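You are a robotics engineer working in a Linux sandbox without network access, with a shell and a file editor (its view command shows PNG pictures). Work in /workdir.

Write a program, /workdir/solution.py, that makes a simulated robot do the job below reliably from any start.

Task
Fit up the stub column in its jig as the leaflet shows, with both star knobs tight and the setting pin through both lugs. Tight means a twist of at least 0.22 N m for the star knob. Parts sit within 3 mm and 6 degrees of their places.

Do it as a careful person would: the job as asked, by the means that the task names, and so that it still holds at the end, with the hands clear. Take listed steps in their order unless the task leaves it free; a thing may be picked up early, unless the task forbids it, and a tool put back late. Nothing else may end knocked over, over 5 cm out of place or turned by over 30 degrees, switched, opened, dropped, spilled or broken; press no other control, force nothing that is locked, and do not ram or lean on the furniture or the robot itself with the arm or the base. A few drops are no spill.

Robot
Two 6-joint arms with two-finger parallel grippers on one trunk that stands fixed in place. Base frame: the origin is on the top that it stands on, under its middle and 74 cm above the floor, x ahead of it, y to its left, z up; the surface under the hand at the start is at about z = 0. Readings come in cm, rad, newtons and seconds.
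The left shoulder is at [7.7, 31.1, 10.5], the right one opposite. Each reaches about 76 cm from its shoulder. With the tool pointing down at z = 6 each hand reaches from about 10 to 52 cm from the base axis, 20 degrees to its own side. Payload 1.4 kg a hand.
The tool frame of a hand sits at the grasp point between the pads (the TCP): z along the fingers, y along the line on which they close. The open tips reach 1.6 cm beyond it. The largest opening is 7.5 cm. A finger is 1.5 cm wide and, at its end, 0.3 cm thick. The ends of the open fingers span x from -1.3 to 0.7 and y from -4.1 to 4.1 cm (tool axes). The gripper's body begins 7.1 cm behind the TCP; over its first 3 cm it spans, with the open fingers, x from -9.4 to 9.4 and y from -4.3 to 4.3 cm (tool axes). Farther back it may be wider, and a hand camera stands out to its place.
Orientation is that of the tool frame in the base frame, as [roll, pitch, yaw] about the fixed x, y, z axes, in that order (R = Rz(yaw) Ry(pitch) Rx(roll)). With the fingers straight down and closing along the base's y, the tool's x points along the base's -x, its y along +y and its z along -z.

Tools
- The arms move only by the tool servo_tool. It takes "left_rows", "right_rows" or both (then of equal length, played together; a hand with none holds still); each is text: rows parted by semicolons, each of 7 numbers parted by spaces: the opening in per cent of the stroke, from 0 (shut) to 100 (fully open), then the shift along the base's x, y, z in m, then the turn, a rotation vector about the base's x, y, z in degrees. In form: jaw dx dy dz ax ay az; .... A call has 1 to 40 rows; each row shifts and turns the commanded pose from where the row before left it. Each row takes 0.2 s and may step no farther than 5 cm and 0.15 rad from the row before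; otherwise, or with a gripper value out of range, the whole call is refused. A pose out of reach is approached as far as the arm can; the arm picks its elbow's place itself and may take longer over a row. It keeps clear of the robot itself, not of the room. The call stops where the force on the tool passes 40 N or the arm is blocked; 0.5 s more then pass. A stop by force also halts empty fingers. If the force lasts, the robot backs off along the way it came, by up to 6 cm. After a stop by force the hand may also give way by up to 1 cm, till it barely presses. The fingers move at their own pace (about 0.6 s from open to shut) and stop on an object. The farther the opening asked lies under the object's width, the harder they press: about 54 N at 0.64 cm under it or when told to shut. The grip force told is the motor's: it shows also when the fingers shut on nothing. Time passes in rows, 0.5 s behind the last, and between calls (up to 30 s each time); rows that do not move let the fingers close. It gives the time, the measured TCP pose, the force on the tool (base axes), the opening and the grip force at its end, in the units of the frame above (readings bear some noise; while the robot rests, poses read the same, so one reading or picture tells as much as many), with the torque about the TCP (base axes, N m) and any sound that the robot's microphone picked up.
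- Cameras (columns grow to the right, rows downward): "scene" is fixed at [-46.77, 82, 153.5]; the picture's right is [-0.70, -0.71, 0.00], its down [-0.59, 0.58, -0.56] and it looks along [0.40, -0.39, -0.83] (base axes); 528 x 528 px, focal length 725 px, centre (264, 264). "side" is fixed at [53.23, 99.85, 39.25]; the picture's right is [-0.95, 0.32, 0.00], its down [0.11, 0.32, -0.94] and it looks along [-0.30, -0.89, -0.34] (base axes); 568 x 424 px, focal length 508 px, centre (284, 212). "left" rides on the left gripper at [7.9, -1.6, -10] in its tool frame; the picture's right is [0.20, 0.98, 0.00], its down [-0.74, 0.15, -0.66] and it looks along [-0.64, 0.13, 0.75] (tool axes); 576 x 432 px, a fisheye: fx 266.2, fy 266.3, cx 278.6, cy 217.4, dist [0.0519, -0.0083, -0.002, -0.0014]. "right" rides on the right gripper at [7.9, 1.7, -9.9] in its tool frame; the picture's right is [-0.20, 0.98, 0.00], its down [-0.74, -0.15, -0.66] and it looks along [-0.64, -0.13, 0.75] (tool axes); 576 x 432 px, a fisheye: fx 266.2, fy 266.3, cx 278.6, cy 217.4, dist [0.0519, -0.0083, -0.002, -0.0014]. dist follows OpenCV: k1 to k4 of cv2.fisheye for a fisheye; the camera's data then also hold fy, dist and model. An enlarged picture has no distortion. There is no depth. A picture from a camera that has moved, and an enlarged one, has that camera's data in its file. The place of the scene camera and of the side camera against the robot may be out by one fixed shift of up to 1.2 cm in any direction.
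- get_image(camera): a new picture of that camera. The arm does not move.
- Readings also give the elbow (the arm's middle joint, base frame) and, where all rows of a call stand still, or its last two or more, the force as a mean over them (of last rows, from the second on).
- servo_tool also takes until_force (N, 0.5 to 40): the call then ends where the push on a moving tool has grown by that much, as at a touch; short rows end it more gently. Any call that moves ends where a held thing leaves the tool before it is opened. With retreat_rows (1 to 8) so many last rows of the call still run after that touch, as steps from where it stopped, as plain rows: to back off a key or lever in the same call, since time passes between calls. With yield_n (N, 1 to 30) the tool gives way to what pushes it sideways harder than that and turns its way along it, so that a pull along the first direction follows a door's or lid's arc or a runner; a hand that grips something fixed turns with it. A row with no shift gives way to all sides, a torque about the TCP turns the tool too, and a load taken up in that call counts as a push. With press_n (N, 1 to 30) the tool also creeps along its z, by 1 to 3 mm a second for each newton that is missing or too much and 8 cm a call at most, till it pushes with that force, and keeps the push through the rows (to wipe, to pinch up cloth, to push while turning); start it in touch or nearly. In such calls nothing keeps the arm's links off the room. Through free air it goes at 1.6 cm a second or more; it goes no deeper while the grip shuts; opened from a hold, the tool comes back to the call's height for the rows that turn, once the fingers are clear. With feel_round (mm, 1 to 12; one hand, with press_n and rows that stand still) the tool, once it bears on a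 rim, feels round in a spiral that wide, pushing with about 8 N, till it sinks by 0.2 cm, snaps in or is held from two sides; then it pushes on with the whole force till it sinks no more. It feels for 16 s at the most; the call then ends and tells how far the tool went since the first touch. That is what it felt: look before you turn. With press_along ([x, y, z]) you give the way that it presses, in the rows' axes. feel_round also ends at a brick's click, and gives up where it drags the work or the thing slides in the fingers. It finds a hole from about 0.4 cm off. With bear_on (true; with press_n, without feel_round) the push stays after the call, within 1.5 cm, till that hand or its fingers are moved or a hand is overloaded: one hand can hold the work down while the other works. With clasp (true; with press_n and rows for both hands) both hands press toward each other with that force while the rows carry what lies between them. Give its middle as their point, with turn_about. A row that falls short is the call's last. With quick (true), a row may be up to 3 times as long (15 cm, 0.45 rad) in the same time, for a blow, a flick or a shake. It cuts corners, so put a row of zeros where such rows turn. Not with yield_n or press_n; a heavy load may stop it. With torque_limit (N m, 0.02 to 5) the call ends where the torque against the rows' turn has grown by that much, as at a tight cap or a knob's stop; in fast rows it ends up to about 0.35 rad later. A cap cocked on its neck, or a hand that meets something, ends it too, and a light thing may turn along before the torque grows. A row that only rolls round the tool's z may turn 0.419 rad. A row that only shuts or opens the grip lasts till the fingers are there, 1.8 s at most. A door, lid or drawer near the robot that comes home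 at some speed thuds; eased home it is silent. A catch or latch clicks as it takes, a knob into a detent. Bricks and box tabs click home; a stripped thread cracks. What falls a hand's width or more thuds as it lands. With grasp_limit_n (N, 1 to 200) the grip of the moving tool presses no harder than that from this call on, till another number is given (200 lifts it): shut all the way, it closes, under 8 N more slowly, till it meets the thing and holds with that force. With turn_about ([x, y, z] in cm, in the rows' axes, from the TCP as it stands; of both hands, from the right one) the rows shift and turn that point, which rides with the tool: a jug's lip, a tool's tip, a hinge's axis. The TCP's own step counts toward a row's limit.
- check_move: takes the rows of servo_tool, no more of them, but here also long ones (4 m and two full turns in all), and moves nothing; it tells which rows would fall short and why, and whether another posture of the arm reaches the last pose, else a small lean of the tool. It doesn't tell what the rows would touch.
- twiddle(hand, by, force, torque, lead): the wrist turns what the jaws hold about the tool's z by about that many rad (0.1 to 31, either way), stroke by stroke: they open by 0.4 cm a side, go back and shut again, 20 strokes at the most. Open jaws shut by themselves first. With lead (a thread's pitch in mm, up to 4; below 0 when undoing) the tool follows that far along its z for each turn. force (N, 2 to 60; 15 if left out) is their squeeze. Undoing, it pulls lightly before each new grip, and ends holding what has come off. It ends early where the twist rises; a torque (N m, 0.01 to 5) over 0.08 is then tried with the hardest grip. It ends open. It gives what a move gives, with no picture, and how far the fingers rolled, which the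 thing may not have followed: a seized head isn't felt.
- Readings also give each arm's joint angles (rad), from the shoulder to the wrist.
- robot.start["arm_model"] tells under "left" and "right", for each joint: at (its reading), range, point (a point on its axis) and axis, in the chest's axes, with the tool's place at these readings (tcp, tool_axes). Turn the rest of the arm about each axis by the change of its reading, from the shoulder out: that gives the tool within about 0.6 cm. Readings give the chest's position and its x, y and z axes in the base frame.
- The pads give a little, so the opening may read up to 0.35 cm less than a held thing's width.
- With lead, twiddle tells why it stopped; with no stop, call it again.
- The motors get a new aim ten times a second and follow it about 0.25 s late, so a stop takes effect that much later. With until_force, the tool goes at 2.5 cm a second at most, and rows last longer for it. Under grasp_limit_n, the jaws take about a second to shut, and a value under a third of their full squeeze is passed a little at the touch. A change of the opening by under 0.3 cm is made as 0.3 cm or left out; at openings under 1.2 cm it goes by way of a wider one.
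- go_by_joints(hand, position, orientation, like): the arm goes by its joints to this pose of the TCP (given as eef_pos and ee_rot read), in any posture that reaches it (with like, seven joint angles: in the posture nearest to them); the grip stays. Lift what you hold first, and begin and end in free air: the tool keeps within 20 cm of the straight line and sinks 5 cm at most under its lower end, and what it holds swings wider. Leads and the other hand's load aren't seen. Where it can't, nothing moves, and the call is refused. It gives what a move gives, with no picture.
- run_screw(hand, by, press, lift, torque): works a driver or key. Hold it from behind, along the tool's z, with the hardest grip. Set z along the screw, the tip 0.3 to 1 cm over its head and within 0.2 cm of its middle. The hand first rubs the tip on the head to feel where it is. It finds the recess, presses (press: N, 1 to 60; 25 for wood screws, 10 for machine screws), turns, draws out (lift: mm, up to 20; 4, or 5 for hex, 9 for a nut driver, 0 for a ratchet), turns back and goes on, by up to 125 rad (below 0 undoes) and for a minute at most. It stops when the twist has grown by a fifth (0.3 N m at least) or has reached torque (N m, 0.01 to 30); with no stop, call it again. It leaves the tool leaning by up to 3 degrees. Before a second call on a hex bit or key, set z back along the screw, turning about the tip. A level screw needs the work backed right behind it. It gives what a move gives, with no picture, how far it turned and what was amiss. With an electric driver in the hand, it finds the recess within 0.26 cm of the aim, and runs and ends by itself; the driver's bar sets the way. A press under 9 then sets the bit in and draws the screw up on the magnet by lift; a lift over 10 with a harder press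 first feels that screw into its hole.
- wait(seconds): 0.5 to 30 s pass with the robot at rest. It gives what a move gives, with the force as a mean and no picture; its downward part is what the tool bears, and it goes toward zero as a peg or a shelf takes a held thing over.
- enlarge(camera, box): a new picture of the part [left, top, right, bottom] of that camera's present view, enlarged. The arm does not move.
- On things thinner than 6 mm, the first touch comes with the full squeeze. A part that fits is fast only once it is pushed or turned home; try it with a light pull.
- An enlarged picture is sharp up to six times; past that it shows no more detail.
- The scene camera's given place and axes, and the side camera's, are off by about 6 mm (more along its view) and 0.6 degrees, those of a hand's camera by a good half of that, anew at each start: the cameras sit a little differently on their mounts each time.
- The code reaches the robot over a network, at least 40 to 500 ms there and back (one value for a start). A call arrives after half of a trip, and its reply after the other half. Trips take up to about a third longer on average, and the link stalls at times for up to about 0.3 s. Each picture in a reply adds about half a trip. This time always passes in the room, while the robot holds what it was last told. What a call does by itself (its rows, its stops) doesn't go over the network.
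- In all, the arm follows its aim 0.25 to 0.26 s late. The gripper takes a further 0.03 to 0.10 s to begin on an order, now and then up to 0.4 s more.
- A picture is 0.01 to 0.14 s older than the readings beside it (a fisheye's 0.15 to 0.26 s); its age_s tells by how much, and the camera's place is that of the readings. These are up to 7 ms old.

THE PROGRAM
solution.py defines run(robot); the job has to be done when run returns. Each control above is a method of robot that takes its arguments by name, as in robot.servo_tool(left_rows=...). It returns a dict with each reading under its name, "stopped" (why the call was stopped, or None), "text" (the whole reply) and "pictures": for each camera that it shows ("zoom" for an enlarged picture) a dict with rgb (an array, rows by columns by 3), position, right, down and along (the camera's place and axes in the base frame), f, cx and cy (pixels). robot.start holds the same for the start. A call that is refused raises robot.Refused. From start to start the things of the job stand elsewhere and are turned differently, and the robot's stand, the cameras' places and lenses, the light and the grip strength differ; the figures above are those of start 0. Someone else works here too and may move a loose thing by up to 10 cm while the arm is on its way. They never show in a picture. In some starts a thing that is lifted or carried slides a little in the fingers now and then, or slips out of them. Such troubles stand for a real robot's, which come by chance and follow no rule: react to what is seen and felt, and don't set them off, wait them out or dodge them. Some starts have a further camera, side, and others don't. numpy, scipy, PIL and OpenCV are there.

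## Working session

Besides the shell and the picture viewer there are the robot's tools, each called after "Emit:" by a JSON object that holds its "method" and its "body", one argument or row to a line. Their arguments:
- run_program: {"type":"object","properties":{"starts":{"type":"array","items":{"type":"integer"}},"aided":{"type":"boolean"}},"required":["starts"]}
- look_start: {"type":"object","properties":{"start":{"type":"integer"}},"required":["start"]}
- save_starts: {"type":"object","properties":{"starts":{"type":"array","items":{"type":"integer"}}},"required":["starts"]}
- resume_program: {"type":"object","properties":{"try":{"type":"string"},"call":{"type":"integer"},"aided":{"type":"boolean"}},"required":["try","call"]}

Start 0 reads:
time: 0.0
left_eef_pos: [26.87, 46.83, 10.89]
left_ee_rot: [3.135, 0.0, -3.138]
left_wrist_force: [0.2, 0.1, 0.3]
left_moment: [-0.04, 0.02, 0.01]
left_grip_width: 7.5
left_gripper_force: 0.0
left_joint angles: [-0.585, 0.119, 0.0, 1.763, 1.257, 1.576, -0.579]
left_elbow: [10.29, 32.79, 36.68]
right_eef_pos: [39.71, -29.69, 11.87]
right_ee_rot: [3.138, -0.037, 3.141]
right_wrist_force: [0.4, 1.6, 0.2]
right_moment: [0.0, -0.05, -0.05]
right_grip_width: 7.5
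right_gripper_force: 0.0
right_joint angles: [0.007, 0.463, 0.0, 1.285, 1.429, 1.567, 0.007]
right_elbow: [19.8, -29.9, 34.09]
chest position: [0.01, -0.0, 10.5]
chest axes: [[1.0, 0.0, 0.0], [0.0, 1.0, 0.0], [0.0, 0.0, 1.0]]
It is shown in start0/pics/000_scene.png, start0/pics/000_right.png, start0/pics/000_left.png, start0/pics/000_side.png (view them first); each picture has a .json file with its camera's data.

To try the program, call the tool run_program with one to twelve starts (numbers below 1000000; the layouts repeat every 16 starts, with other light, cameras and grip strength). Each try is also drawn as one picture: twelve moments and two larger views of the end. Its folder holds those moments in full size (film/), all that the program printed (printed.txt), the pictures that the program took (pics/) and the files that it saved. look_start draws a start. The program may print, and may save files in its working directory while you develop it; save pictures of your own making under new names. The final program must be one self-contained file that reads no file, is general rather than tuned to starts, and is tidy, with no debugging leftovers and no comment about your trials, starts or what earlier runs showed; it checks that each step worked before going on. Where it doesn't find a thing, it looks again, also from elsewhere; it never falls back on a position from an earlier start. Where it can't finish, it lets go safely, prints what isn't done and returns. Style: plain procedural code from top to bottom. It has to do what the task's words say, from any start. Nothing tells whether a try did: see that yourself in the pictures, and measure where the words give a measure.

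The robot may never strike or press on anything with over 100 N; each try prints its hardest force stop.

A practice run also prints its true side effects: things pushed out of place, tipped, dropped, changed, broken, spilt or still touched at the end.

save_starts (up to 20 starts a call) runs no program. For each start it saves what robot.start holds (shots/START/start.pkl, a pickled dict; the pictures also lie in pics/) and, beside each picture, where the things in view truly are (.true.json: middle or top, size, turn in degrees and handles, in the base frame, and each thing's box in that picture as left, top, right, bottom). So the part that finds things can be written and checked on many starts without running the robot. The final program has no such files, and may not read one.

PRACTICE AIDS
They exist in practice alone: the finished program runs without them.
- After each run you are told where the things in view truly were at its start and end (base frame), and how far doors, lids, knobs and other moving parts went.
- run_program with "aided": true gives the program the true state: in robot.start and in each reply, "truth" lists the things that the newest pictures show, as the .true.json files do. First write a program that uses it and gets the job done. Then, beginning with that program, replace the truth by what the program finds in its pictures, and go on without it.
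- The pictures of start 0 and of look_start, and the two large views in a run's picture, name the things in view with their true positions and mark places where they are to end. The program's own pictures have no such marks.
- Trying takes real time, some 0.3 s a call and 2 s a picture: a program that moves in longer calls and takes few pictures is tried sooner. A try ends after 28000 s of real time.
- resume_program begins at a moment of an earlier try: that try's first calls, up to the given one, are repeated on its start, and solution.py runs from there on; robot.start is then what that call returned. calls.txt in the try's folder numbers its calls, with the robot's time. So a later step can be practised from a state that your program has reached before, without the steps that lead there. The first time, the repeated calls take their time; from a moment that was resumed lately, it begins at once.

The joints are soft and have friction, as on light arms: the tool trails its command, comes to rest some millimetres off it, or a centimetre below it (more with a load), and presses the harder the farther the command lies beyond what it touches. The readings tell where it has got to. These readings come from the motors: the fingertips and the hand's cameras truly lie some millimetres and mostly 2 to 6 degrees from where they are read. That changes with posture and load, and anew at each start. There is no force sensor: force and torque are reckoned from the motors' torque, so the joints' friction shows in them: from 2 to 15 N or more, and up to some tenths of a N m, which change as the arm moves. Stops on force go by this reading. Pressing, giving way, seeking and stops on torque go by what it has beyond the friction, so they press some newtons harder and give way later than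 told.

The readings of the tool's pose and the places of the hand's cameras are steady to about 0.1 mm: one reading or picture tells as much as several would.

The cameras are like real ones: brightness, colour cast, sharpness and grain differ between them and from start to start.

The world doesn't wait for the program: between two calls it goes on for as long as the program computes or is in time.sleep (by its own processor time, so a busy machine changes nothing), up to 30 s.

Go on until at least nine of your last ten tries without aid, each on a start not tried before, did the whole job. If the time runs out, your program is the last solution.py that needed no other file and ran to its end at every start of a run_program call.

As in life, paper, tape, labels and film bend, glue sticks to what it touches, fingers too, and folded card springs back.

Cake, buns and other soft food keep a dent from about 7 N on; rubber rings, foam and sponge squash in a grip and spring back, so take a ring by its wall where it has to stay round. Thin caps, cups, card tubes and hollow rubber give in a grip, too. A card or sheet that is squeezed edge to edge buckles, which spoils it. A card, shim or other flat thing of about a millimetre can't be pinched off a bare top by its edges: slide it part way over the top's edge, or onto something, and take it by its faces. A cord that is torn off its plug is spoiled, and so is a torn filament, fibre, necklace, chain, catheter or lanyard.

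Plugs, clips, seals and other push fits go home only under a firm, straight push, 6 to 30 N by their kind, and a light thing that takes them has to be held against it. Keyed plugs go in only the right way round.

```bash
cd /workdir; ls -laR . | head -50; cat start0/pics/*.json; nproc; free -g; python3 -c "import cv2, scipy, numpy; print(cv2.__version__, scipy.__version__, numpy.__version__)"
```

```text
.:
total 16
drwxr-xr-x  4 agent agent 4096 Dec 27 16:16 .
drwxr-xr-x 22 root  root  4096 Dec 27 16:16 ..
drwxr-xr-x  2 agent agent 4096 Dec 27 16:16 pics
drwxr-xr-x  3 agent agent 4096 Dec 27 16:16 start0

./pics:
total 8
drwxr-xr-x 2 agent agent 4096 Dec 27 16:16 .
drwxr-xr-x 4 agent agent 4096 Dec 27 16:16 ..

./start0:
total 12
drwxr-xr-x 3 agent agent 4096 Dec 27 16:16 .
drwxr-xr-x 4 agent agent 4096 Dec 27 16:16 ..
drwxr-xr-x 2 agent agent 4096 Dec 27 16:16 pics

./start0/pics:
total 1472
drwxr-xr-x 2 agent agent   4096 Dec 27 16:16 .
drwxr-xr-x 3 agent agent   4096 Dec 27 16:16 ..
-rw-r--r-- 1 agent agent    271 Jan  1  1970 000_left.json
-rw-r--r-- 1 agent agent 375710 Jan  1  1970 000_left.png
-rw-r--r-- 1 agent agent    274 Jan  1  1970 000_right.json
-rw-r--r-- 1 agent agent 306441 Jan  1  1970 000_right.png
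-rw-r--r-- 1 agent agent    195 Jan  1  1970 000_scene.json
-rw-r--r-- 1 agent agent 442260 Jan  1  1970 000_scene.png
-rw-r--r-- 1 agent agent    194 Jan  1  1970 000_side.json
-rw-r--r-- 1 agent agent 352486 Jan  1  1970 000_side.png
{"position": [19.01, 45.1, 20.84], "right": [-0.2076, 0.9782, 0.0072], "down": [0.7381, 0.1519, 0.6573], "along": [0.6419, 0.1418, -0.7535], "f": 266.2, "cx": 278.6, "cy": 217.4, "fy": 266.3, "dist": [0.0519, -0.0083, -0.002, -0.0014], "model": "fisheye", "age_s": 0.181}{"position": [32.12, -28.02, 22.03], "right": [0.2028, 0.9792, -0.0034], "down": [0.7617, -0.1556, 0.629], "along": [0.6154, -0.1302, -0.7775], "f": 266.2, "cx": 278.6, "cy": 217.4, "fy": 266.3, "dist": [0.0519, -0.0083, -0.002, -0.0014], "model": "fisheye", "age_s": 0.165}{"position": [-46.77, 82.0, 153.5], "right": [-0.7002, -0.7139, 0.0], "down": [-0.5903, 0.579, -0.5624], "along": [0.4015, -0.3938, -0.8269], "f": 725.3, "cx": 264.0, "cy": 264.0, "age_s": 0.042}{"position": [53.23, 99.85, 39.25], "right": [-0.9463, 0.3234, 0.0], "down": [0.111, 0.3248, -0.9392], "along": [-0.3037, -0.8888, -0.3432], "f": 508.1, "cx": 284.0, "cy": 212.0, "age_s": 0.018}2
               total        used        free      shared  buff/cache   available
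Mem:               3           0           3           0           0           3
Swap:              0           0           0
4.12.0 1.16.1 2.3.5
```

View /workdir/start0/pics/000_scene.png

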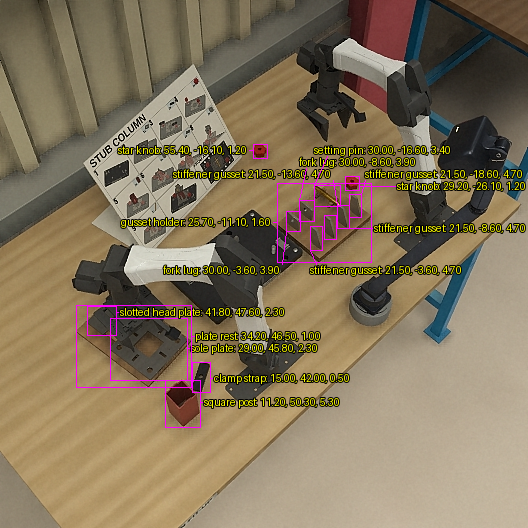

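View /workdir/start0/pics/000_right.png

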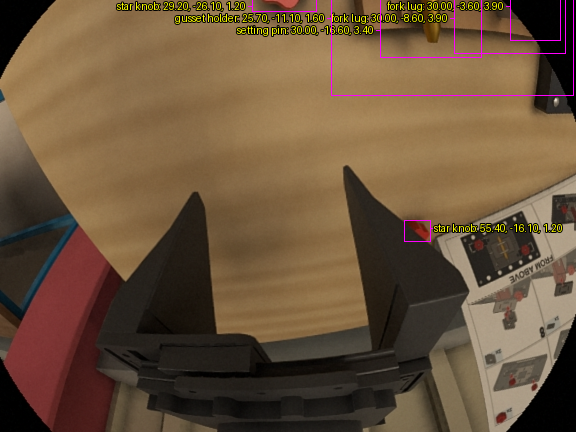

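View /workdir/start0/pics/000_left.png

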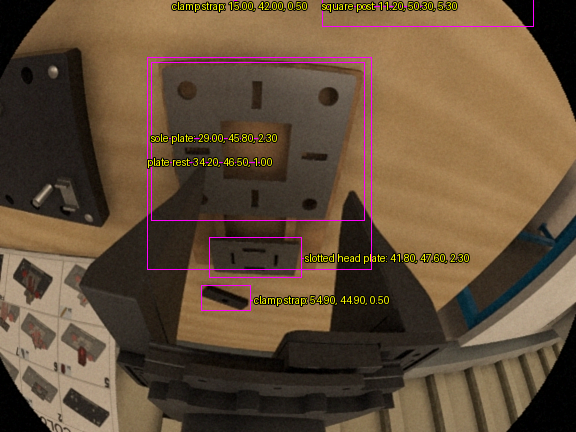

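View /workdir/start0/pics/000_side.png

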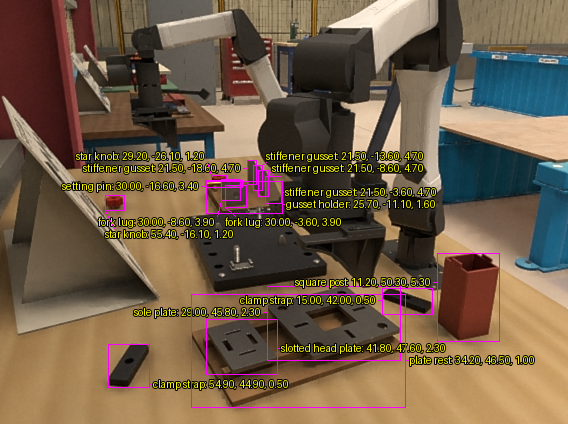

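Emit:
{"method": "save_starts", "body": {
  "starts": [0,1,2,3,4,5,6,7,8,9,10,11,12,13,14,15]
}}

```text
shots/0: start.pkl, pics/000_scene.true.json, pics/000_right.true.json, pics/000_left.true.json, pics/000_side.true.json
shots/1: start.pkl, pics/000_scene.true.json, pics/000_right.true.json, pics/000_left.true.json, pics/000_side.true.json
shots/2: start.pkl, pics/000_scene.true.json, pics/000_right.true.json, pics/000_left.true.json, pics/000_side.true.json
shots/3: start.pkl, pics/000_scene.true.json, pics/000_right.true.json, pics/000_left.true.json, pics/000_side.true.json
shots/4: start.pkl, pics/000_scene.true.json, pics/000_right.true.json, pics/000_left.true.json, pics/000_side.true.json
shots/5: start.pkl, pics/000_scene.true.json, pics/000_right.true.json, pics/000_left.true.json, pics/000_side.true.json
shots/6: start.pkl, pics/000_scene.true.json, pics/000_right.true.json, pics/000_left.true.json, pics/000_side.true.json
shots/7: start.pkl, pics/000_scene.true.json, pics/000_right.true.json, pics/000_left.true.json, pics/000_side.true.json
shots/8: start.pkl, pics/000_scene.true.json, pics/000_right.true.json, pics/000_left.true.json, pics/000_side.true.json
shots/9: start.pkl, pics/000_scene.true.json, pics/000_right.true.json, pics/000_left.true.json, pics/000_side.true.json
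shots/10: start.pkl, pics/000_scene.true.json, pics/000_right.true.json, pics/000_left.true.json, pics/000_side.true.json
shots/11: start.pkl, pics/000_scene.true.json, pics/000_right.true.json, pics/000_left.true.json, pics/000_side.true.json
shots/12: start.pkl, pics/000_scene.true.json, pics/000_right.true.json, pics/000_left.true.json, pics/000_side.true.json
shots/13: start.pkl, pics/000_scene.true.json, pics/000_right.true.json, pics/000_left.true.json, pics/000_side.true.json
shots/14: start.pkl, pics/000_scene.true.json, pics/000_right.true.json, pics/000_left.true.json, pics/000_side.true.json
shots/15: start.pkl, pics/000_scene.true.json, pics/000_right.true.json, pics/000_left.true.json, pics/000_side.true.json
```

```bash
cd /workdir; ls -R shots | head -40; cat shots/0/pics/*scene.true.json
```

```text
shots:
0
1
10
11
12
13
14
15
2
3
4
5
6
7
8
9

shots/0:
pics
start.pkl

shots/0/pics:
000_left.json
000_left.png
000_left.true.json
000_right.json
000_right.png
000_right.true.json
000_scene.json
000_scene.png
000_scene.true.json
000_side.json
000_side.png
000_side.true.json

shots/1:
pics
start.pkl

{"time_s": 0.0, "things": [{"name": "sole plate", "centre": [29.0, 45.8, 2.3], "size": [13.0, 13.0, 0.6], "yaw": -82.0, "tilt": 0, "foot_top_z": [2.0, 2.6], "box": [110, 318, 187, 380]}, {"name": "slotted head plate", "centre": [41.8, 47.6, 2.3], "size": [9.4, 5.6, 0.6], "yaw": -82.0, "tilt": 0, "foot_top_z": [2.0, 2.6], "box": [87, 306, 116, 335]}, {"name": "square post", "centre": [11.2, 50.3, 5.3], "size": [5.0, 5.0, 10.6], "yaw": 179.0, "tilt": 0, "foot_top_z": [0.0, 10.6], "box": [165, 380, 200, 427]}, {"name": "stiffener gusset", "centre": [21.5, -3.6, 4.7], "size": [3.7, 0.6, 6.6], "yaw": 180.0, "tilt": 0, "foot_top_z": [1.4, 8.0], "box": [310, 226, 322, 250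]}, {"name": "stiffener gusset", "centre": [21.5, -8.6, 4.7], "size": [3.7, 0.6, 6.6], "yaw": 180.0, "tilt": 0, "foot_top_z": [1.4, 8.0], "box": [324, 215, 336, 239]}, {"name": "stiffener gusset", "centre": [21.5, -13.6, 4.7], "size": [3.7, 0.6, 6.6], "yaw": 180.0, "tilt": 0, "foot_top_z": [1.4, 8.0], "box": [337, 205, 349, 228]}, {"name": "stiffener gusset", "centre": [21.5, -18.6, 4.7], "size": [3.7, 0.6, 6.6], "yaw": 180.0, "tilt": 0, "foot_top_z": [1.4, 8.0], "box": [349, 194, 361, 217]}, {"name": "fork lug", "centre": [30.0, -3.6, 3.9], "size": [4.4, 0.6, 5.0], "yaw": 180.0, "tilt": 0, "foot_top_z": [1.4, 6.4], "box": [286, 211, 300, 231]}, {"name": "fork lug", "centre": [30.0, -8.6, 3.9], "size": [4.4, 0.6, 5.0], "yaw": 180.0, "tilt": 0, "foot_top_z": [1.4, 6.4], "box": [299, 200, 314, 221]}, {"name": "setting pin", "centre": [30.0, -16.6, 3.4], "size": [1.2, 1.2, 9.0], "yaw": -90.0, "tilt": 90, "foot_top_z": [2.8, 4.0], "box": [314, 185, 340, 206]}, {"name": "clamp strap", "centre": [15.0, 42.0, 0.5], "size": [7.0, 2.4, 1.0], "yaw": 122.0, "tilt": 0, "foot_top_z": [0.0, 1.0], "box": [192, 362, 210, 392]}, {"name": "clamp strap", "centre": [54.9, 44.9, 0.5], "size": [7.0, 2.4, 1.0], "yaw": 66.0, "tilt": 0, "foot_top_z": [0.0, 1.0]}, {"name": "star knob", "centre": [29.2, -26.1, 1.2], "size": [3.9, 3.4, 2.4], "yaw": -121.0, "tilt": 0, "foot_top_z": [0.0, 2.4], "box": [345, 176, 359, 190]}, {"name": "star knob", "centre": [55.4, -16.1, 1.2], "size": [3.9, 3.4, 2.4], "yaw": -68.0, "tilt": 0, "foot_top_z": [0.0, 2.4], "box": [253, 144, 267, 158]}, {"name": "plate rest", "centre": [34.2, 46.5, 1.0], "size": [15.0, 23.5, 2.0], "yaw": -82.0, "tilt": 0, "foot_top_z": [0.0, 2.0], "box": [76, 305, 191, 387]}, {"name": "gusset holder", "centre": [25.7, -11.1, 1.6], "size": [20.0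, 15.5, 3.2], "yaw": -90.0, "tilt": 0, "foot_top_z": [0.0, 3.2], "box": [277, 183, 371, 262]}]}
```

```bash
cd /workdir; cat > /tmp/a.py <<'E'
import pickle, json, numpy as np, cv2
s=pickle.load(open('shots/0/start.pkl','rb'))
for k,v in s.items():
    if k=='pictures':
        for c,p in v.items(): print(c,{a:(b if a!='rgb' else b.shape) for a,b in p.items()})
    else: print(k,repr(v))
ims=[]
for i in range(16):
    s=pickle.load(open(f'shots/{i}/start.pkl','rb'))
    print(i,list(s['pictures']), s['left_eef_pos'],s['right_eef_pos'], s['pictures']['scene']['position'],s['pictures']['scene']['f'],s['pictures']['scene']['rgb'].shape)
    ims.append(cv2.resize(s['pictures']['scene']['rgb'][:,:,::-1],(528,528)))
for k in range(4):
    cv2.imwrite(f'/tmp/sc{k}.png',np.vstack([np.hstack(ims[4*k:4*k+2]),np.hstack(ims[4*k+2:4*k+4])]))
E
python3 /tmp/a.py
```

```text
stopped None
text 'time: 0.0\nleft_eef_pos: [26.87, 46.83, 10.89]\nleft_ee_rot: [3.135, 0.0, -3.138]\nleft_wrist_force: [0.2, 0.1, 0.3]\nleft_moment: [-0.04, 0.02, 0.01]\nleft_grip_width: 7.5\nleft_gripper_force: 0.0\nleft_joint angles: [-0.585, 0.119, 0.0, 1.763, 1.257, 1.576, -0.579]\nleft_elbow: [10.29, 32.79, 36.68]\nright_eef_pos: [39.71, -29.69, 11.87]\nright_ee_rot: [3.138, -0.037, 3.141]\nright_wrist_force: [0.4, 1.6, 0.2]\nright_moment: [0.0, -0.05, -0.05]\nright_grip_width: 7.5\nright_gripper_force: 0.0\nright_joint angles: [0.007, 0.463, 0.0, 1.285, 1.429, 1.567, 0.007]\nright_elbow: [19.8, -29.9, 34.09]\nchest position: [0.01, -0.0, 10.5]\nchest axes: [[1.0, 0.0, 0.0], [0.0, 1.0, 0.0], [0.0, 0.0, 1.0]]'
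time 0.0
left_eef_pos [26.87, 46.83, 10.89]
left_ee_rot [3.135, 0.0, -3.138]
left_wrist_force [0.2, 0.1, 0.3]
left_moment [-0.04, 0.02, 0.01]
left_grip_width 7.5
left_gripper_force 0.0
left_joint angles [-0.585, 0.119, 0.0, 1.763, 1.257, 1.576, -0.579]
left_elbow [10.29, 32.79, 36.68]
right_eef_pos [39.71, -29.69, 11.87]
right_ee_rot [3.138, -0.037, 3.141]
right_wrist_force [0.4, 1.6, 0.2]
right_moment [0.0, -0.05, -0.05]
right_grip_width 7.5
right_gripper_force 0.0
right_joint angles [0.007, 0.463, 0.0, 1.285, 1.429, 1.567, 0.007]
right_elbow [19.8, -29.9, 34.09]
chest position [0.01, -0.0, 10.5]
chest axes [[1.0, 0.0, 0.0], [0.0, 1.0, 0.0], [0.0, 0.0, 1.0]]
scene {'position': array([-46.77,  82.  , 153.5 ]), 'right': array([-0.7002, -0.7139,  0.    ]), 'down': array([-0.5903,  0.579 , -0.5624]), 'along': array([ 0.4015, -0.3938, -0.8269]), 'f': 725.3, 'cx': 264.0, 'cy': 264.0, 'age_s': 0.042, 'rgb': (528, 528, 3)}
right {'position': array([ 32.12, -28.02,  22.03]), 'right': array([ 0.2028,  0.9792, -0.0034]), 'down': array([ 0.7617, -0.1556,  0.629 ]), 'along': array([ 0.6154, -0.1302, -0.7775]), 'f': 266.2, 'cx': 278.6, 'cy': 217.4, 'fy': 266.3, 'dist': array([ 0.0519, -0.0083, -0.002 , -0.0014]), 'model': 'fisheye', 'age_s': 0.165, 'rgb': (432, 576, 3)}
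left {'position': array([19.01, 45.1 , 20.84]), 'right': array([-0.2076,  0.9782,  0.0072]), 'down': array([0.7381, 0.1519, 0.6573]), 'along': array([ 0.6419,  0.1418, -0.7535]), 'f': 266.2, 'cx': 278.6, 'cy': 217.4, 'fy': 266.3, 'dist': array([ 0.0519, -0.0083, -0.002 , -0.0014]), 'model': 'fisheye', 'age_s': 0.181, 'rgb': (432, 576, 3)}
side {'position': array([53.23, 99.85, 39.25]), 'right': array([-0.9463,  0.3234,  0.    ]), 'down': array([ 0.111 ,  0.3248, -0.9392]), 'along': array([-0.3037, -0.8888, -0.3432]), 'f': 508.1, 'cx': 284.0, 'cy': 212.0, 'age_s': 0.018, 'rgb': (424, 568, 3)}
arm_model {'left': {'at': [-0.58469, 0.11956, 0.0, 1.76243, 1.25699, 1.57638, -0.58032], 'range': [[-2.58309, 3.01942], [-1.53589, 2.05949], [0.0, 0.0], [0.03491, 3.05433], [-1.53589, 1.53589], [0.03491, 3.10669], [-2.05949, 2.05949]], 'point': [[6.0, 30.0, -4.09], [7.67, 31.1, 0.0], [7.67, 31.1, 0.0], [10.29, 32.84, 26.22], [31.28, 46.72, 24.43], [34.59, 48.92, 17.04], [31.29, 46.76, 13.5]], 'axis': [[0.0, 0.0, -1.0], [-0.5519, 0.8339, 0.0], [0.0, 0.0, 0.0], [-0.5519, 0.8339, 0.0], [-0.5519, 0.8339, 0.0], [0.8339, 0.5519, 0.0028], [0.0007, -0.0062, 1.0]], 'slides': [False, False, False, False, False, False, False], 'tcp': [26.88, 46.82, 0.4], 'tool_axes': [[-1.0, -0.0043, 0.0007], [-0.0043, 1.0, 0.0062], [-0.0007, 0.0062, -1.0]]}, 'right': {'at': [0.00663, 0.46286, 0.0, 1.28439, 1.4303, 1.56783, 0.00716], 'range': [[-2.58309, 3.01942], [-1.53589, 2.05949], [0.0, 0.0], [0.03491, 3.05433], [-1.53589, 1.53589], [0.03491, 3.10669], [-2.05949, 2.05949]], 'point': [[6.0, -30.0, -4.09], [8.0, -29.98, 0.0], [8.0, -29.98, 0.0], [19.79, -29.91, 23.62], [44.96, -29.74, 25.23], [48.64, -29.72, 17.69], [44.57, -29.73, 14.31]], 'axis': [[0.0, 0.0, 1.0], [-0.0066, 1.0, 0.0], [0.0, 0.0, 0.0], [-0.0066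, 1.0, 0.0], [-0.0066, 1.0, 0.0], [-0.9993, -0.0066, 0.036], [-0.036, 0.0028, -0.9993]], 'slides': [False, False, False, False, False, False, False], 'tcp': [39.7, -29.7, 1.37], 'tool_axes': [[-0.9994, 0.0006, 0.036], [0.0007, 1.0, 0.0028], [-0.036, 0.0028, -0.9993]]}}
0 ['scene', 'right', 'left', 'side'] [26.87, 46.83, 10.89] [39.71, -29.69, 11.87] [-46.77  82.   153.5 ] 725.3 (528, 528, 3)
1 ['scene', 'right', 'left', 'side'] [39.82, 29.64, 10.05] [39.62, -29.72, 12.32] [-9.19 66.01 80.35] 422.2 (528, 528, 3)
2 ['scene', 'right', 'left', 'side'] [39.69, 29.61, 11.17] [39.46, -29.65, 12.07] [-54.74 -55.46  95.39] 661.6 (528, 528, 3)
3 ['scene', 'right', 'left', 'side'] [39.71, 29.67, 11.63] [39.67, -29.69, 12.43] [-38.23  89.05  68.96] 409.9 (528, 528, 3)
4 ['scene', 'right', 'left', 'side'] [39.89, 29.63, 10.76] [39.75, -29.69, 11.79] [-39.42  82.8  158.27] 725.3 (528, 528, 3)
5 ['scene', 'right', 'left', 'side'] [39.66, 29.66, 12.31] [39.8, -29.73, 12.73] [-14.45 112.3  151.27] 725.3 (528, 528, 3)
6 ['scene', 'right', 'left', 'side'] [39.45, 29.65, 10.93] [39.86, -29.65, 11.72] [ 78.34  81.21 115.41] 619.9 (528, 528, 3)
7 ['scene', 'right', 'left', 'side'] [39.78, 29.64, 10.96] [39.71, -29.68, 11.79] [-48.77  66.95 112.59] 546.4 (528, 528, 3)
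8 ['scene', 'right', 'left', 'side'] [39.73, 29.66, 10.19] [39.89, -29.69, 11.66] [-15.18 -36.98  85.93] 591.0 (528, 528, 3)
9 ['scene', 'right', 'left', 'side'] [39.7, 29.66, 11.46] [39.73, -29.69, 11.82] [ 26.15 133.74  81.27] 725.3 (528, 528, 3)
10 ['scene', 'right', 'left', 'side'] [39.65, 29.68, 11.02] [39.73, -29.65, 11.8] [12.94 73.97 94.32] 480.1 (528, 528, 3)
11 ['scene', 'right', 'left', 'side'] [39.77, 29.78, 10.3] [39.75, -29.7, 11.88] [-48.39 133.61 130.09] 725.3 (528, 528, 3)
12 ['scene', 'right', 'left', 'side'] [39.8, 29.63, 10.95] [39.8, -29.68, 11.78] [-51.05 102.69 136.94] 725.3 (528, 528, 3)
13 ['scene', 'right', 'left', 'side'] [39.72, 29.66, 11.62] [39.69, -29.67, 12.38] [104.49  41.01  90.35] 489.9 (528, 528, 3)
14 ['scene', 'right', 'left', 'side'] [39.84, 29.69, 11.55] [39.8, -29.71, 11.77] [75.58 48.57 93.93] 471.7 (528, 528, 3)
15 ['scene', 'right', 'left', 'side'] [39.7, 29.64, 10.22] [39.83, -29.64, 11.79] [-11.06  57.92  95.91] 447.7 (528, 528, 3)
```

View /tmp/sc0.png

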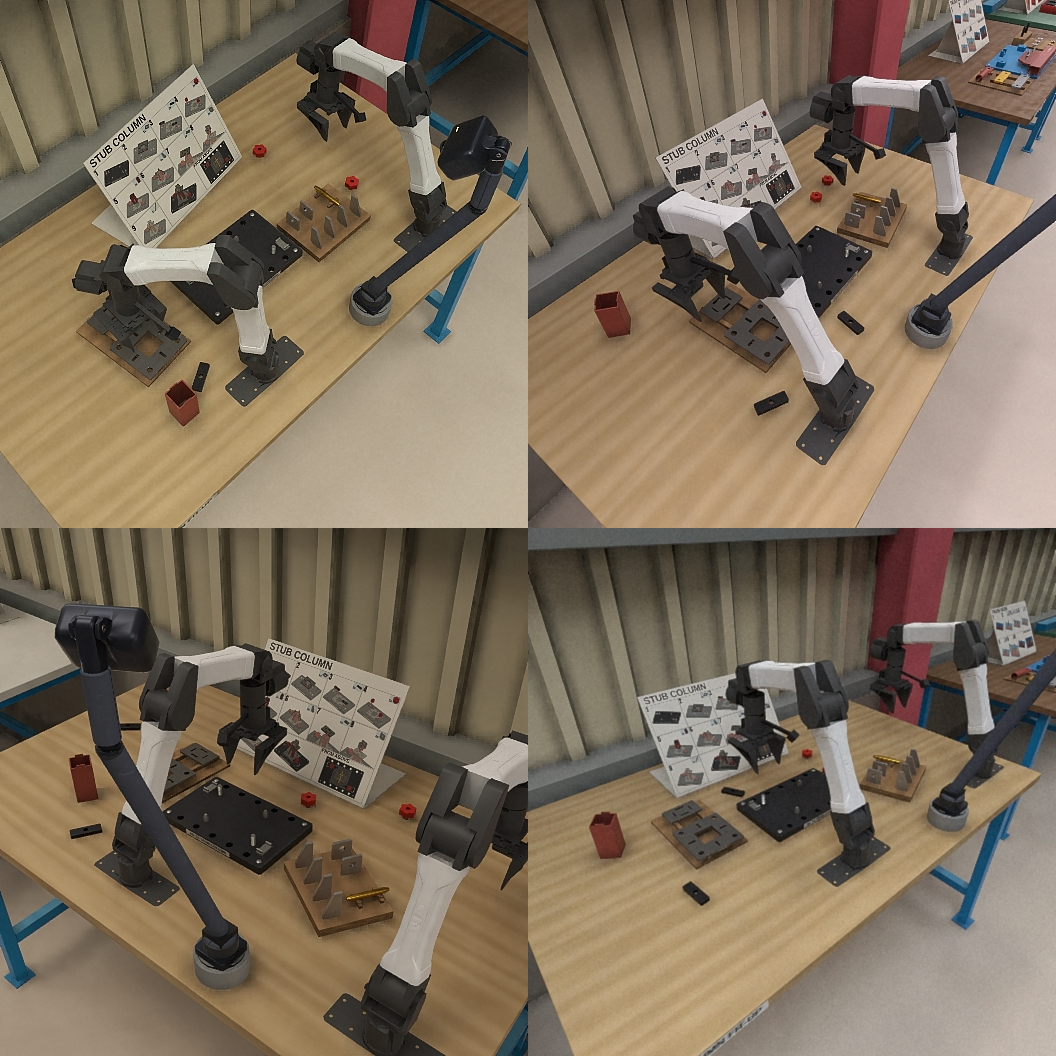

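View /tmp/sc1.png

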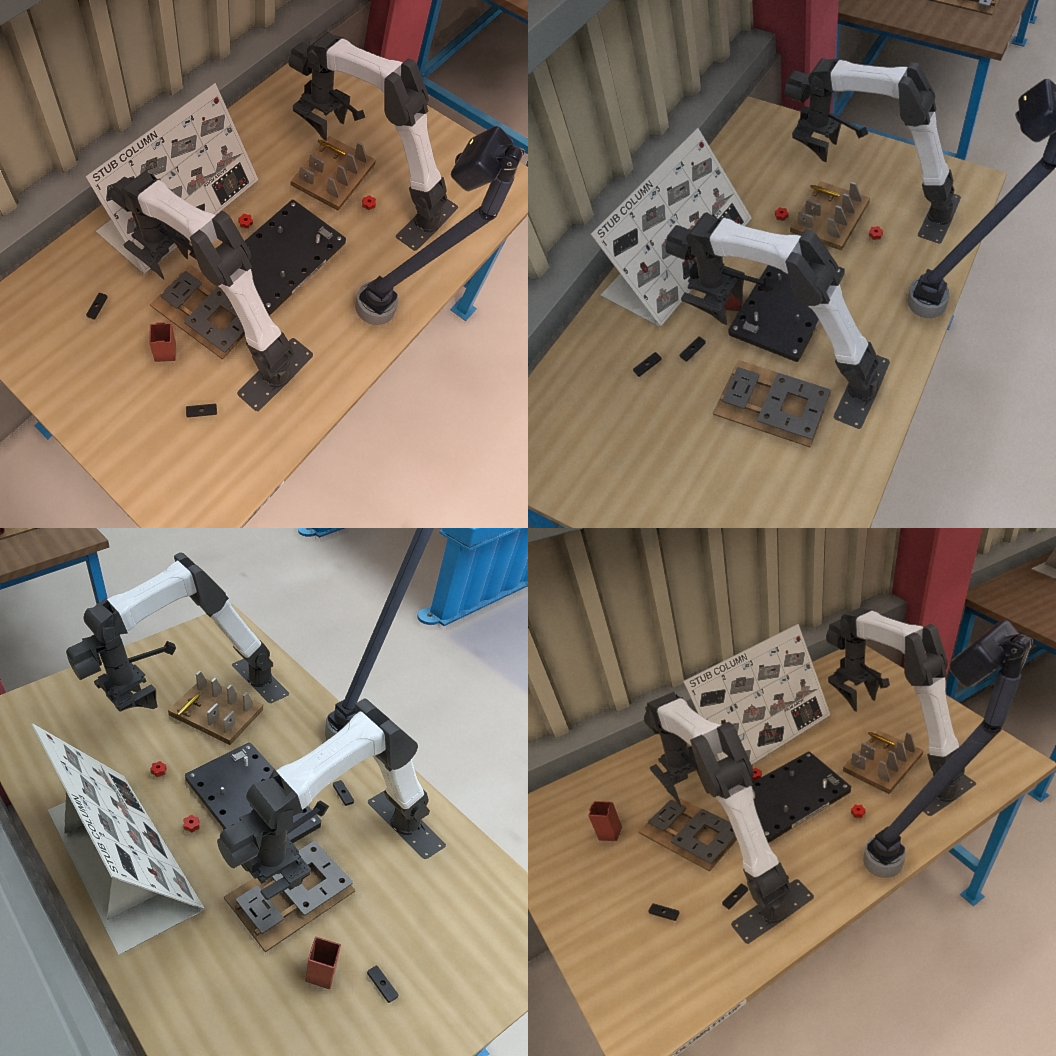

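View /tmp/sc2.png

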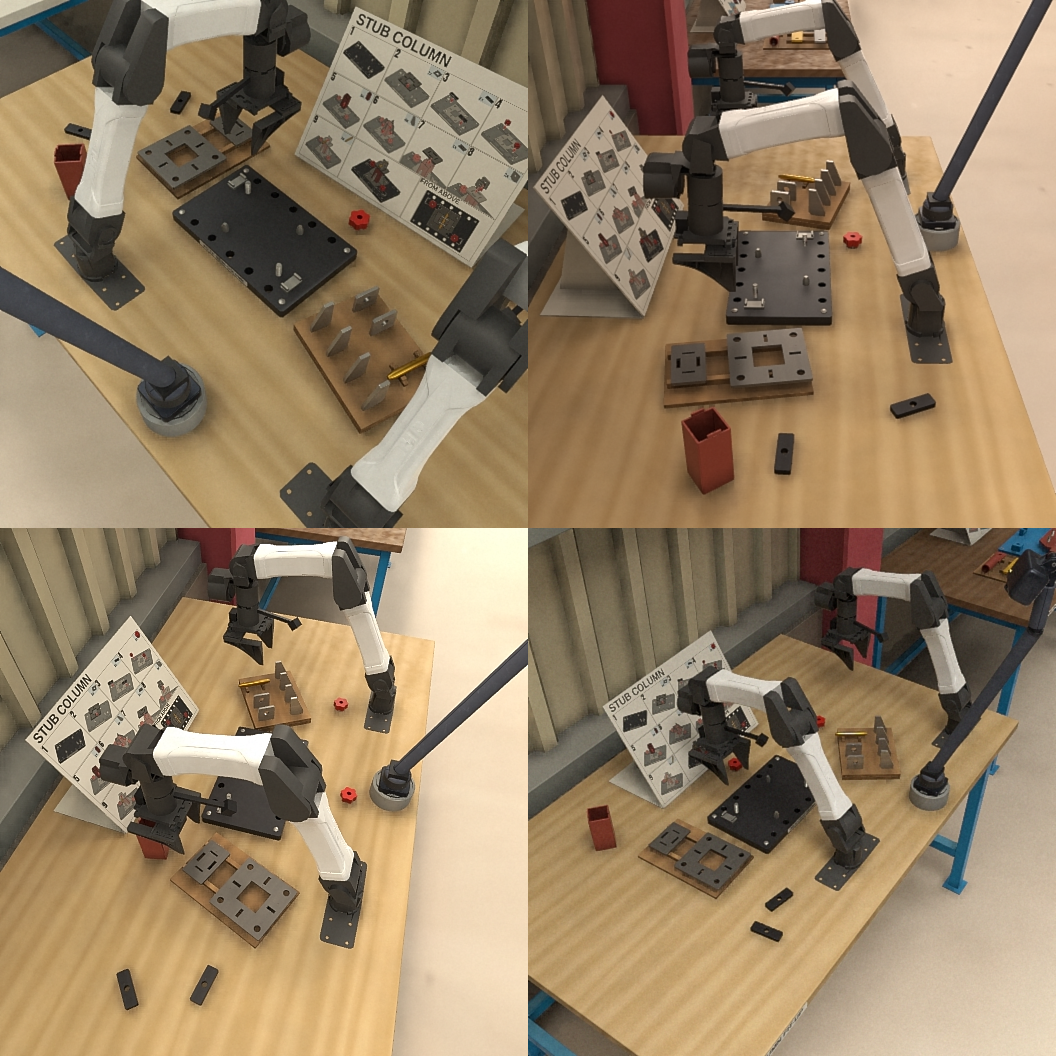

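View /tmp/sc3.png

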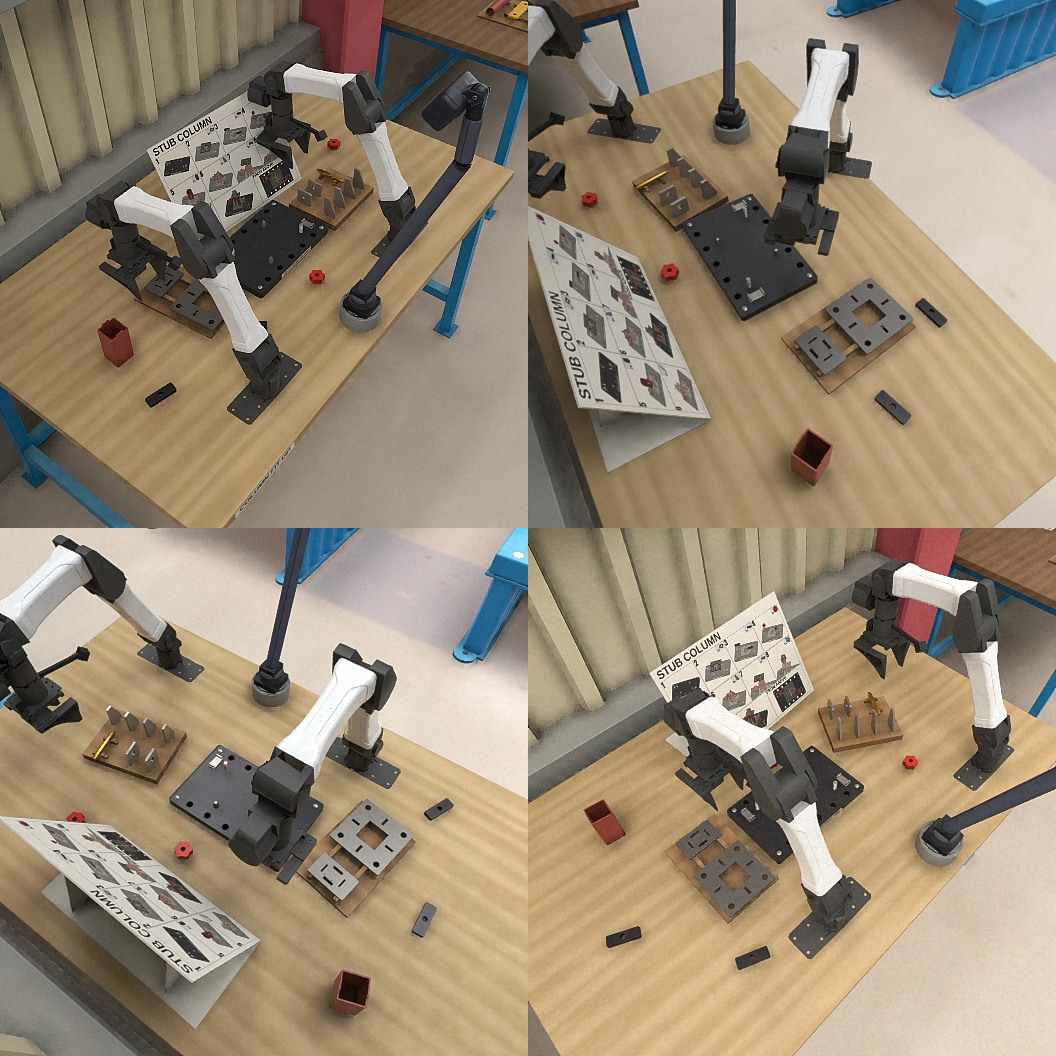

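```bash
cd /workdir; cat > /tmp/a.py <<'E'
import pickle, json, numpy as np, cv2
for i in range(16):
    t=json.load(open(f'shots/{i}/pics/000_scene.true.json'))['things']
    s=pickle.load(open(f'shots/{i}/start.pkl','rb'))
    print('---',i, 'side',s['pictures']['side']['position'],s['pictures']['side']['f'])
    print('; '.join(f"{x['name']} {x['centre'][:2]} {x['yaw']}" for x in t if x['name'] not in('stiffener gusset','fork lug','setting pin','slotted head plate','sole plate')))
E
python3 /tmp/a.py
cat > solution.py <<'E'
import pickle
def run(robot):
    for i,b in enumerate([[290,0,528,270],[335,30,425,120],[400,50,490,140],[440,80,528,170],[310,80,400,170],[370,100,460,190],[430,140,520,230],[295,120,385,210],[345,150,435,240],[400,170,490,260],[165,155,365,325],[200,160,290,250],[250,240,340,330],[285,275,435,435],[130,110,270,200],[340,200,380,240]]):
        r=robot.enlarge(camera='scene',box=b)
        print(i,b,r['pictures']['zoom']['rgb'].shape,{k:v for k,v in r['pictures']['zoom'].items() if k!='rgb'},r['time'] if 'time' in r else r.keys())
    print(r['text'])
E
```

```text
--- 0 side [53.23 99.85 39.25] 508.1
square post [11.2, 50.3] 179.0; clamp strap [15.0, 42.0] 122.0; clamp strap [54.9, 44.9] 66.0; star knob [29.2, -26.1] -121.0; star knob [55.4, -16.1] -68.0; plate rest [34.2, 46.5] -82.0; gusset holder [25.7, -11.1] -90.0
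--- 1 side [  16.33 -123.45   50.63] 582.5
square post [58.9, 42.2] -131.0; clamp strap [15.5, 8.7] -14.0; clamp strap [18.1, 36.0] -118.0; star knob [51.6, -37.0] 91.0; star knob [49.5, -26.9] 109.0; plate rest [35.2, 23.8] -89.0; gusset holder [30.0, -29.0] -80.0
--- 2 side [ 26.44 124.02  53.94] 492.4
square post [17.6, 60.9] -122.0; clamp strap [45.3, 77.4] -50.0; clamp strap [8.4, 49.5] 149.0; star knob [48.6, 16.7] -28.0; star knob [59.4, -3.8] 134.0; plate rest [38.1, 50.6] -95.0; stub column leaflet [65.2, 26.3] -91.0
--- 3 side [-103.99  193.57  101.33] 582.5
square post [46.9, 72.7] -36.0; clamp strap [48.6, 36.0] 29.0; clamp strap [21.4, 64.4] 6.0; star knob [37.5, 7.1] 161.0; star knob [50.0, 4.8] 136.0; stub column leaflet [66.1, 28.7] -91.0; plate rest [39.7, 53.1] -90.0
--- 4 side [ -90.1  -236.9    88.48] 582.5
square post [29.1, 43.9] -44.0; clamp strap [50.4, 47.0] -68.0; clamp strap [12.1, 48.4] -131.0; star knob [40.8, 3.8] -150.0; star knob [20.8, -23.2] 69.0; gusset holder [34.8, -25.2] -82.0; plate rest [29.9, 29.5] -85.0
--- 5 side [ 28.77 105.15  36.7 ] 462.2
square post [45.0, 20.8] -70.0; clamp strap [47.2, 37.3] 76.0; clamp strap [54.9, 45.5] 70.0; star knob [19.7, -15.2] -88.0; star knob [46.0, -10.9] 132.0; gusset holder [33.7, -16.8] -91.0; plate rest [23.4, 42.1] -85.0
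--- 6 side [-110.47  247.28   94.59] 582.5
square post [44.0, 47.7] -53.0; clamp strap [12.6, 15.3] -102.0; clamp strap [35.6, 56.0] 86.0; star knob [45.7, -15.2] -12.0; star knob [47.2, 3.5] 120.0; plate rest [38.9, 30.2] -88.0; gusset holder [23.1, -25.5] -68.0
--- 7 side [-22.54  87.02  53.1 ] 496.9
square post [51.0, 49.8] -132.0; clamp strap [21.2, 50.4] -145.0; clamp strap [14.4, 35.0] -77.0; star knob [43.8, 8.0] 17.0; star knob [15.2, -5.4] -131.0; plate rest [38.0, 32.9] -70.0; gusset holder [25.3, -25.0] -75.0
--- 8 side [ 60.56 141.4   49.61] 582.5
square post [13.9, 47.8] -38.0; clamp strap [22.8, 62.2] -65.0; clamp strap [44.5, 55.7] 30.0; star knob [47.3, 5.1] -92.0; star knob [55.1, -23.4] -156.0; plate rest [38.4, 40.0] -93.0; gusset holder [27.4, -14.5] -105.0
--- 9 side [-26.84 -98.94  38.58] 582.5
square post [40.4, 64.0] -56.0; clamp strap [30.2, 60.3] 87.0; clamp strap [10.6, 50.4] -157.0; star knob [17.5, 2.8] 118.0; star knob [51.1, -18.7] -126.0; plate rest [38.6, 42.0] -82.0; gusset holder [26.9, -15.2] -106.0
--- 10 side [ -29.71 -145.09   46.31] 582.5
square post [48.4, 29.5] 12.0; clamp strap [28.5, 54.2] -100.0; clamp strap [42.1, 58.8] -51.0; star knob [9.7, 4.2] 174.0; star knob [16.9, -26.1] 119.0; gusset holder [35.3, -23.0] -60.0; plate rest [29.1, 33.6] -113.0
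--- 11 side [-37.16 -55.13  57.31] 552.3
square post [57.5, 59.2] 50.0; clamp strap [9.3, 58.4] 9.0; clamp strap [12.2, 49.7] 79.0; star knob [48.3, 19.5] -158.0; star knob [40.1, -9.2] 56.0; plate rest [36.1, 50.4] -88.0; stub column leaflet [63.7, 21.8] -88.0
--- 12 side [ -36.19 -121.23   40.81] 582.5
square post [38.4, 43.7] -4.0; clamp strap [15.5, 18.7] 129.0; clamp strap [23.0, 45.9] 76.0; star knob [14.9, -3.4] -141.0; star knob [42.0, -52.0] 39.0; plate rest [36.7, 20.7] -85.0; gusset holder [29.1, -31.4] -90.0
--- 13 side [-39.58 -23.73  36.7 ] 498.1
square post [82.3, 39.7] 68.0; clamp strap [68.8, 52.5] 57.0; clamp strap [46.6, 58.2] 51.0; star knob [34.0, -25.9] 91.0; star knob [50.1, 1.4] 117.0; plate rest [55.2, 42.1] -129.0; gusset holder [25.6, -5.7] -126.0
--- 14 side [ -13.6  -104.85   38.23] 582.5
square post [54.7, 53.7] -72.0; clamp strap [7.9, 51.7] -23.0; clamp strap [33.2, 59.6] 2.0; star knob [49.2, 11.0] -117.0; star knob [57.2, -13.2] 175.0; gusset holder [33.9, -17.0] -77.0; plate rest [28.8, 41.5] -100.0
--- 15 side [  0.52 143.79  45.22] 582.5
square post [56.7, 53.1] -98.0; clamp strap [11.1, 48.0] -112.0; clamp strap [33.1, 64.7] -115.0; star knob [45.3, 11.6] 75.0; star knob [19.4, -14.6] 102.0; plate rest [31.8, 39.7] -90.0; gusset holder [38.1, -15.8] -120.0
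```

Emit:
{"method": "run_program", "body": {
  "starts": [8],
  "aided": true
}}

```text
start 8: the program ran to its end; ended at 4 s after 16 calls; force stops 0; side effects: none; picture: runs/002_start8/film.png
truly, at the start (base frame, cm): sole plate middle [33.1, 40.3, 2.3], turned -93.0 degrees; slotted head plate middle [46.1, 39.6, 2.3], turned -93.0 degrees; square post middle [13.9, 47.8, 5.3], turned -38.0 degrees; stiffener gusset middle [25.3, -6.2, 4.7], turned 165.0 degrees; stiffener gusset middle [24.0, -11.0, 4.7], turned 165.0 degrees; stiffener gusset middle [22.7, -15.8, 4.7], turned 165.0 degrees; stiffener gusset middle [21.4, -20.7, 4.7], turned 165.0 degrees; fork lug middle [33.4, -8.3, 3.9], turned 165.0 degrees; fork lug middle [32.1, -13.2, 3.9], turned 165.0 degrees; setting pin middle [30.1, -20.9, 3.4], turned -105.0 degrees; clamp strap middle [22.8, 62.2, 0.5], turned -65.0 degrees; clamp strap middle [44.5, 55.7, 0.5], turned 30.0 degrees; star knob middle [47.3, 5.1, 1.2], turned -92.0 degrees; star knob middle [55.1, -23.4, 1.2], turned -156.0 degrees; plate rest middle [38.4, 40.0, 1.0], turned -93.0 degrees; gusset holder middle [27.4, -14.5, 1.6], turned -105.0 degrees
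truly, at the end (base frame, cm): sole plate middle [33.1, 40.3, 2.3], turned -93.0 degrees; slotted head plate middle [46.1, 39.6, 2.3], turned -93.0 degrees; square post middle [13.9, 47.8, 5.3], turned -38.0 degrees; stiffener gusset middle [25.3, -6.2, 4.7], turned 165.0 degrees; stiffener gusset middle [24.0, -11.0, 4.7], turned 165.0 degrees; stiffener gusset middle [22.7, -15.8, 4.7], turned 165.0 degrees; stiffener gusset middle [21.4, -20.7, 4.7], turned 165.0 degrees; fork lug middle [33.4, -8.3, 3.9], turned 165.0 degrees; fork lug middle [32.1, -13.2, 3.9], turned 165.0 degrees; setting pin middle [30.1, -20.9, 3.4], turned -105.0 degrees; clamp strap middle [22.8, 62.2, 0.5], turned -65.0 degrees; clamp strap middle [44.5, 55.7, 0.5], turned 30.0 degrees; star knob middle [47.3, 5.1, 1.2], turned -92.0 degrees; star knob middle [55.1, -23.4, 1.2], turned -156.0 degrees; plate rest middle [38.4, 40.0, 1.0], turned -93.0 degrees; gusset holder middle [27.4, -14.5, 1.6], turned -105.0 degrees
67]), 'along': array([ 0.4002,  0.4426, -0.8025]), 'f': 3466.9, 'cx': -797.9, 'cy': 551.5, 'age_s': 0.038} dict_keys(['stopped', 'text', '5.87 times; it has an f, cx and cy of its own', 'truth', 'pictures'])
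10 [165, 155, 365, 325] (528, 528, 3) {'position': array([-15.18, -36.98,  85.93]), 'right': array([ 0.7417, -0.6707,  0.    ]), 'down': array([-0.5382, -0.5952, -0.5967]), 'along': array([ 0.4002,  0.4426, -0.8025]), 'f': 1560.1, 'cx': 261.4, 'cy': 327.4, 'age_s': 0.031} dict_keys(['stopped', 'text', '2.64 times; it has an f, cx and cy of its own', 'truth', 'pictures'])
11 [200, 160, 290, 250] (528, 528, 3) {'position': array([-15.18, -36.98,  85.93]), 'right': array([ 0.7417, -0.6707,  0.    ]), 'down': array([-0.5382, -0.5952, -0.5967]), 'along': array([ 0.4002,  0.4426, -0.8025]), 'f': 3466.9, 'cx': 375.5, 'cy': 610.1, 'age_s': 0.048} dict_keys(['stopped', 'text', '5.87 times; it has an f, cx and cy of its own', 'truth', 'pictures'])
12 [250, 240, 340, 330] (528, 528, 3) {'position': array([-15.18, -36.98,  85.93]), 'right': array([ 0.7417, -0.6707,  0.    ]), 'down': array([-0.5382, -0.5952, -0.5967]), 'along': array([ 0.4002,  0.4426, -0.8025]), 'f': 3466.9, 'cx': 82.1, 'cy': 140.8, 'age_s': 0.049} dict_keys(['stopped', 'text', '5.87 times; it has an f, cx and cy of its own', 'truth', 'pictures'])
13 [285, 275, 435, 435] (528, 528, 3) {'position': array([-15.18, -36.98,  85.93]), 'right': array([ 0.7417, -0.6707,  0.    ]), 'down': array([-0.5382, -0.5952, -0.5967]), 'along': array([ 0.4002,  0.4426, -0.8025]), 'f': 1950.2, 'cx': -52.8, 'cy': -36.3, 'age_s': 0.019} dict_keys(['stopped', 'text', '3.30 times; it has an f, cx and cy of its own', 'truth', 'pictures'])
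14 [130, 110, 270, 200] (528, 528, 3) {'position': array([-15.18, -36.98,  85.93]), 'right': array([ 0.7417, -0.6707,  0.    ]), 'down': array([-0.5382, -0.5952, -0.5967]), 'along': array([ 0.4002,  0.4426, -0.8025]), 'f': 2228.7, 'cx': 505.4, 'cy': 675.1, 'age_s': 0.046} dict_keys(['stopped', 'text', '3.77 times; it has an f, cx and cy of its own', 'truth', 'pictures'])
15 [340, 200, 380, 240] (528, 528, 3) {'position': array([-15.18, -36.98,  85.93]), 'right': array([ 0.7417, -0.6707,  0.    ]), 'down': array([-0.5382, -0.5952, -0.5967]), 'along': array([ 0.4002,  0.4426, -0.8025]), 'f': 7800.6, 'cx': -1003.2, 'cy': 844.8, 'age_s': 0.02} dict_keys(['stopped', 'text', '13.20 times; it has an f, cx and cy of its own', 'truth', 'pictures'])
13.20 times; it has an f, cx and cy of its own
```

```bash
cd /workdir; ls runs/002_start8 runs/002_start8/pics | head -80; cat runs/002_start8/calls.txt; cat > /tmp/m.py <<'E'
import sys, cv2, numpy as np
# montage: out cols files...
out=sys.argv[1]; cols=int(sys.argv[2]); fs=sys.argv[3:]
ims=[cv2.imread(f) for f in fs]
h=max(i.shape[0] for i in ims); w=max(i.shape[1] for i in ims)
rows=(len(ims)+cols-1)//cols
M=np.zeros((rows*h,cols*w,3),np.uint8)
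for k,(i,f) in enumerate(zip(ims,fs)):
    r,c=divmod(k,cols); M[r*h:r*h+i.shape[0],c*w:c*w+i.shape[1]]=i
    cv2.putText(M,f.split('/')[-1][:-4],(c*w+4,r*h+14),0,0.5,(0,255,255),1)
cv2.imwrite(out,M)
E
P=runs/002_start8/pics; ls $P/*zoom*.png
```

```text
runs/002_start8:
calls.txt
film
film.png
pics
printed.txt
solution.py

runs/002_start8/pics:
000_left.json
000_left.png
000_right.json
000_right.png
000_scene.json
000_scene.png
000_side.json
000_side.png
001_zoom.json
001_zoom.png
002_zoom.json
002_zoom.png
003_zoom.json
003_zoom.png
004_zoom.json
004_zoom.png
005_zoom.json
005_zoom.png
006_zoom.json
006_zoom.png
007_zoom.json
007_zoom.png
008_zoom.json
008_zoom.png
009_zoom.json
009_zoom.png
010_zoom.json
010_zoom.png
011_zoom.json
011_zoom.png
012_zoom.json
012_zoom.png
013_zoom.json
013_zoom.png
014_zoom.json
014_zoom.png
015_zoom.json
015_zoom.png
016_zoom.json
016_zoom.png
1 0.1 s enlarge
2 0.4 s enlarge
3 0.6 s enlarge
4 0.9 s enlarge
5 1.2 s enlarge
6 1.5 s enlarge
7 1.7 s enlarge
8 2.0 s enlarge
9 2.3 s enlarge
10 2.6 s enlarge
11 2.8 s enlarge
12 3.1 s enlarge
13 3.4 s enlarge
14 3.7 s enlarge
15 3.9 s enlarge
16 4.2 s enlarge
runs/002_start8/pics/001_zoom.png
runs/002_start8/pics/002_zoom.png
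runs/002_start8/pics/003_zoom.png
runs/002_start8/pics/004_zoom.png
runs/002_start8/pics/005_zoom.png
runs/002_start8/pics/006_zoom.png
runs/002_start8/pics/007_zoom.png
runs/002_start8/pics/008_zoom.png
runs/002_start8/pics/009_zoom.png
runs/002_start8/pics/010_zoom.png
runs/002_start8/pics/011_zoom.png
runs/002_start8/pics/012_zoom.png
runs/002_start8/pics/013_zoom.png
runs/002_start8/pics/014_zoom.png
runs/002_start8/pics/015_zoom.png
runs/002_start8/pics/016_zoom.png
```

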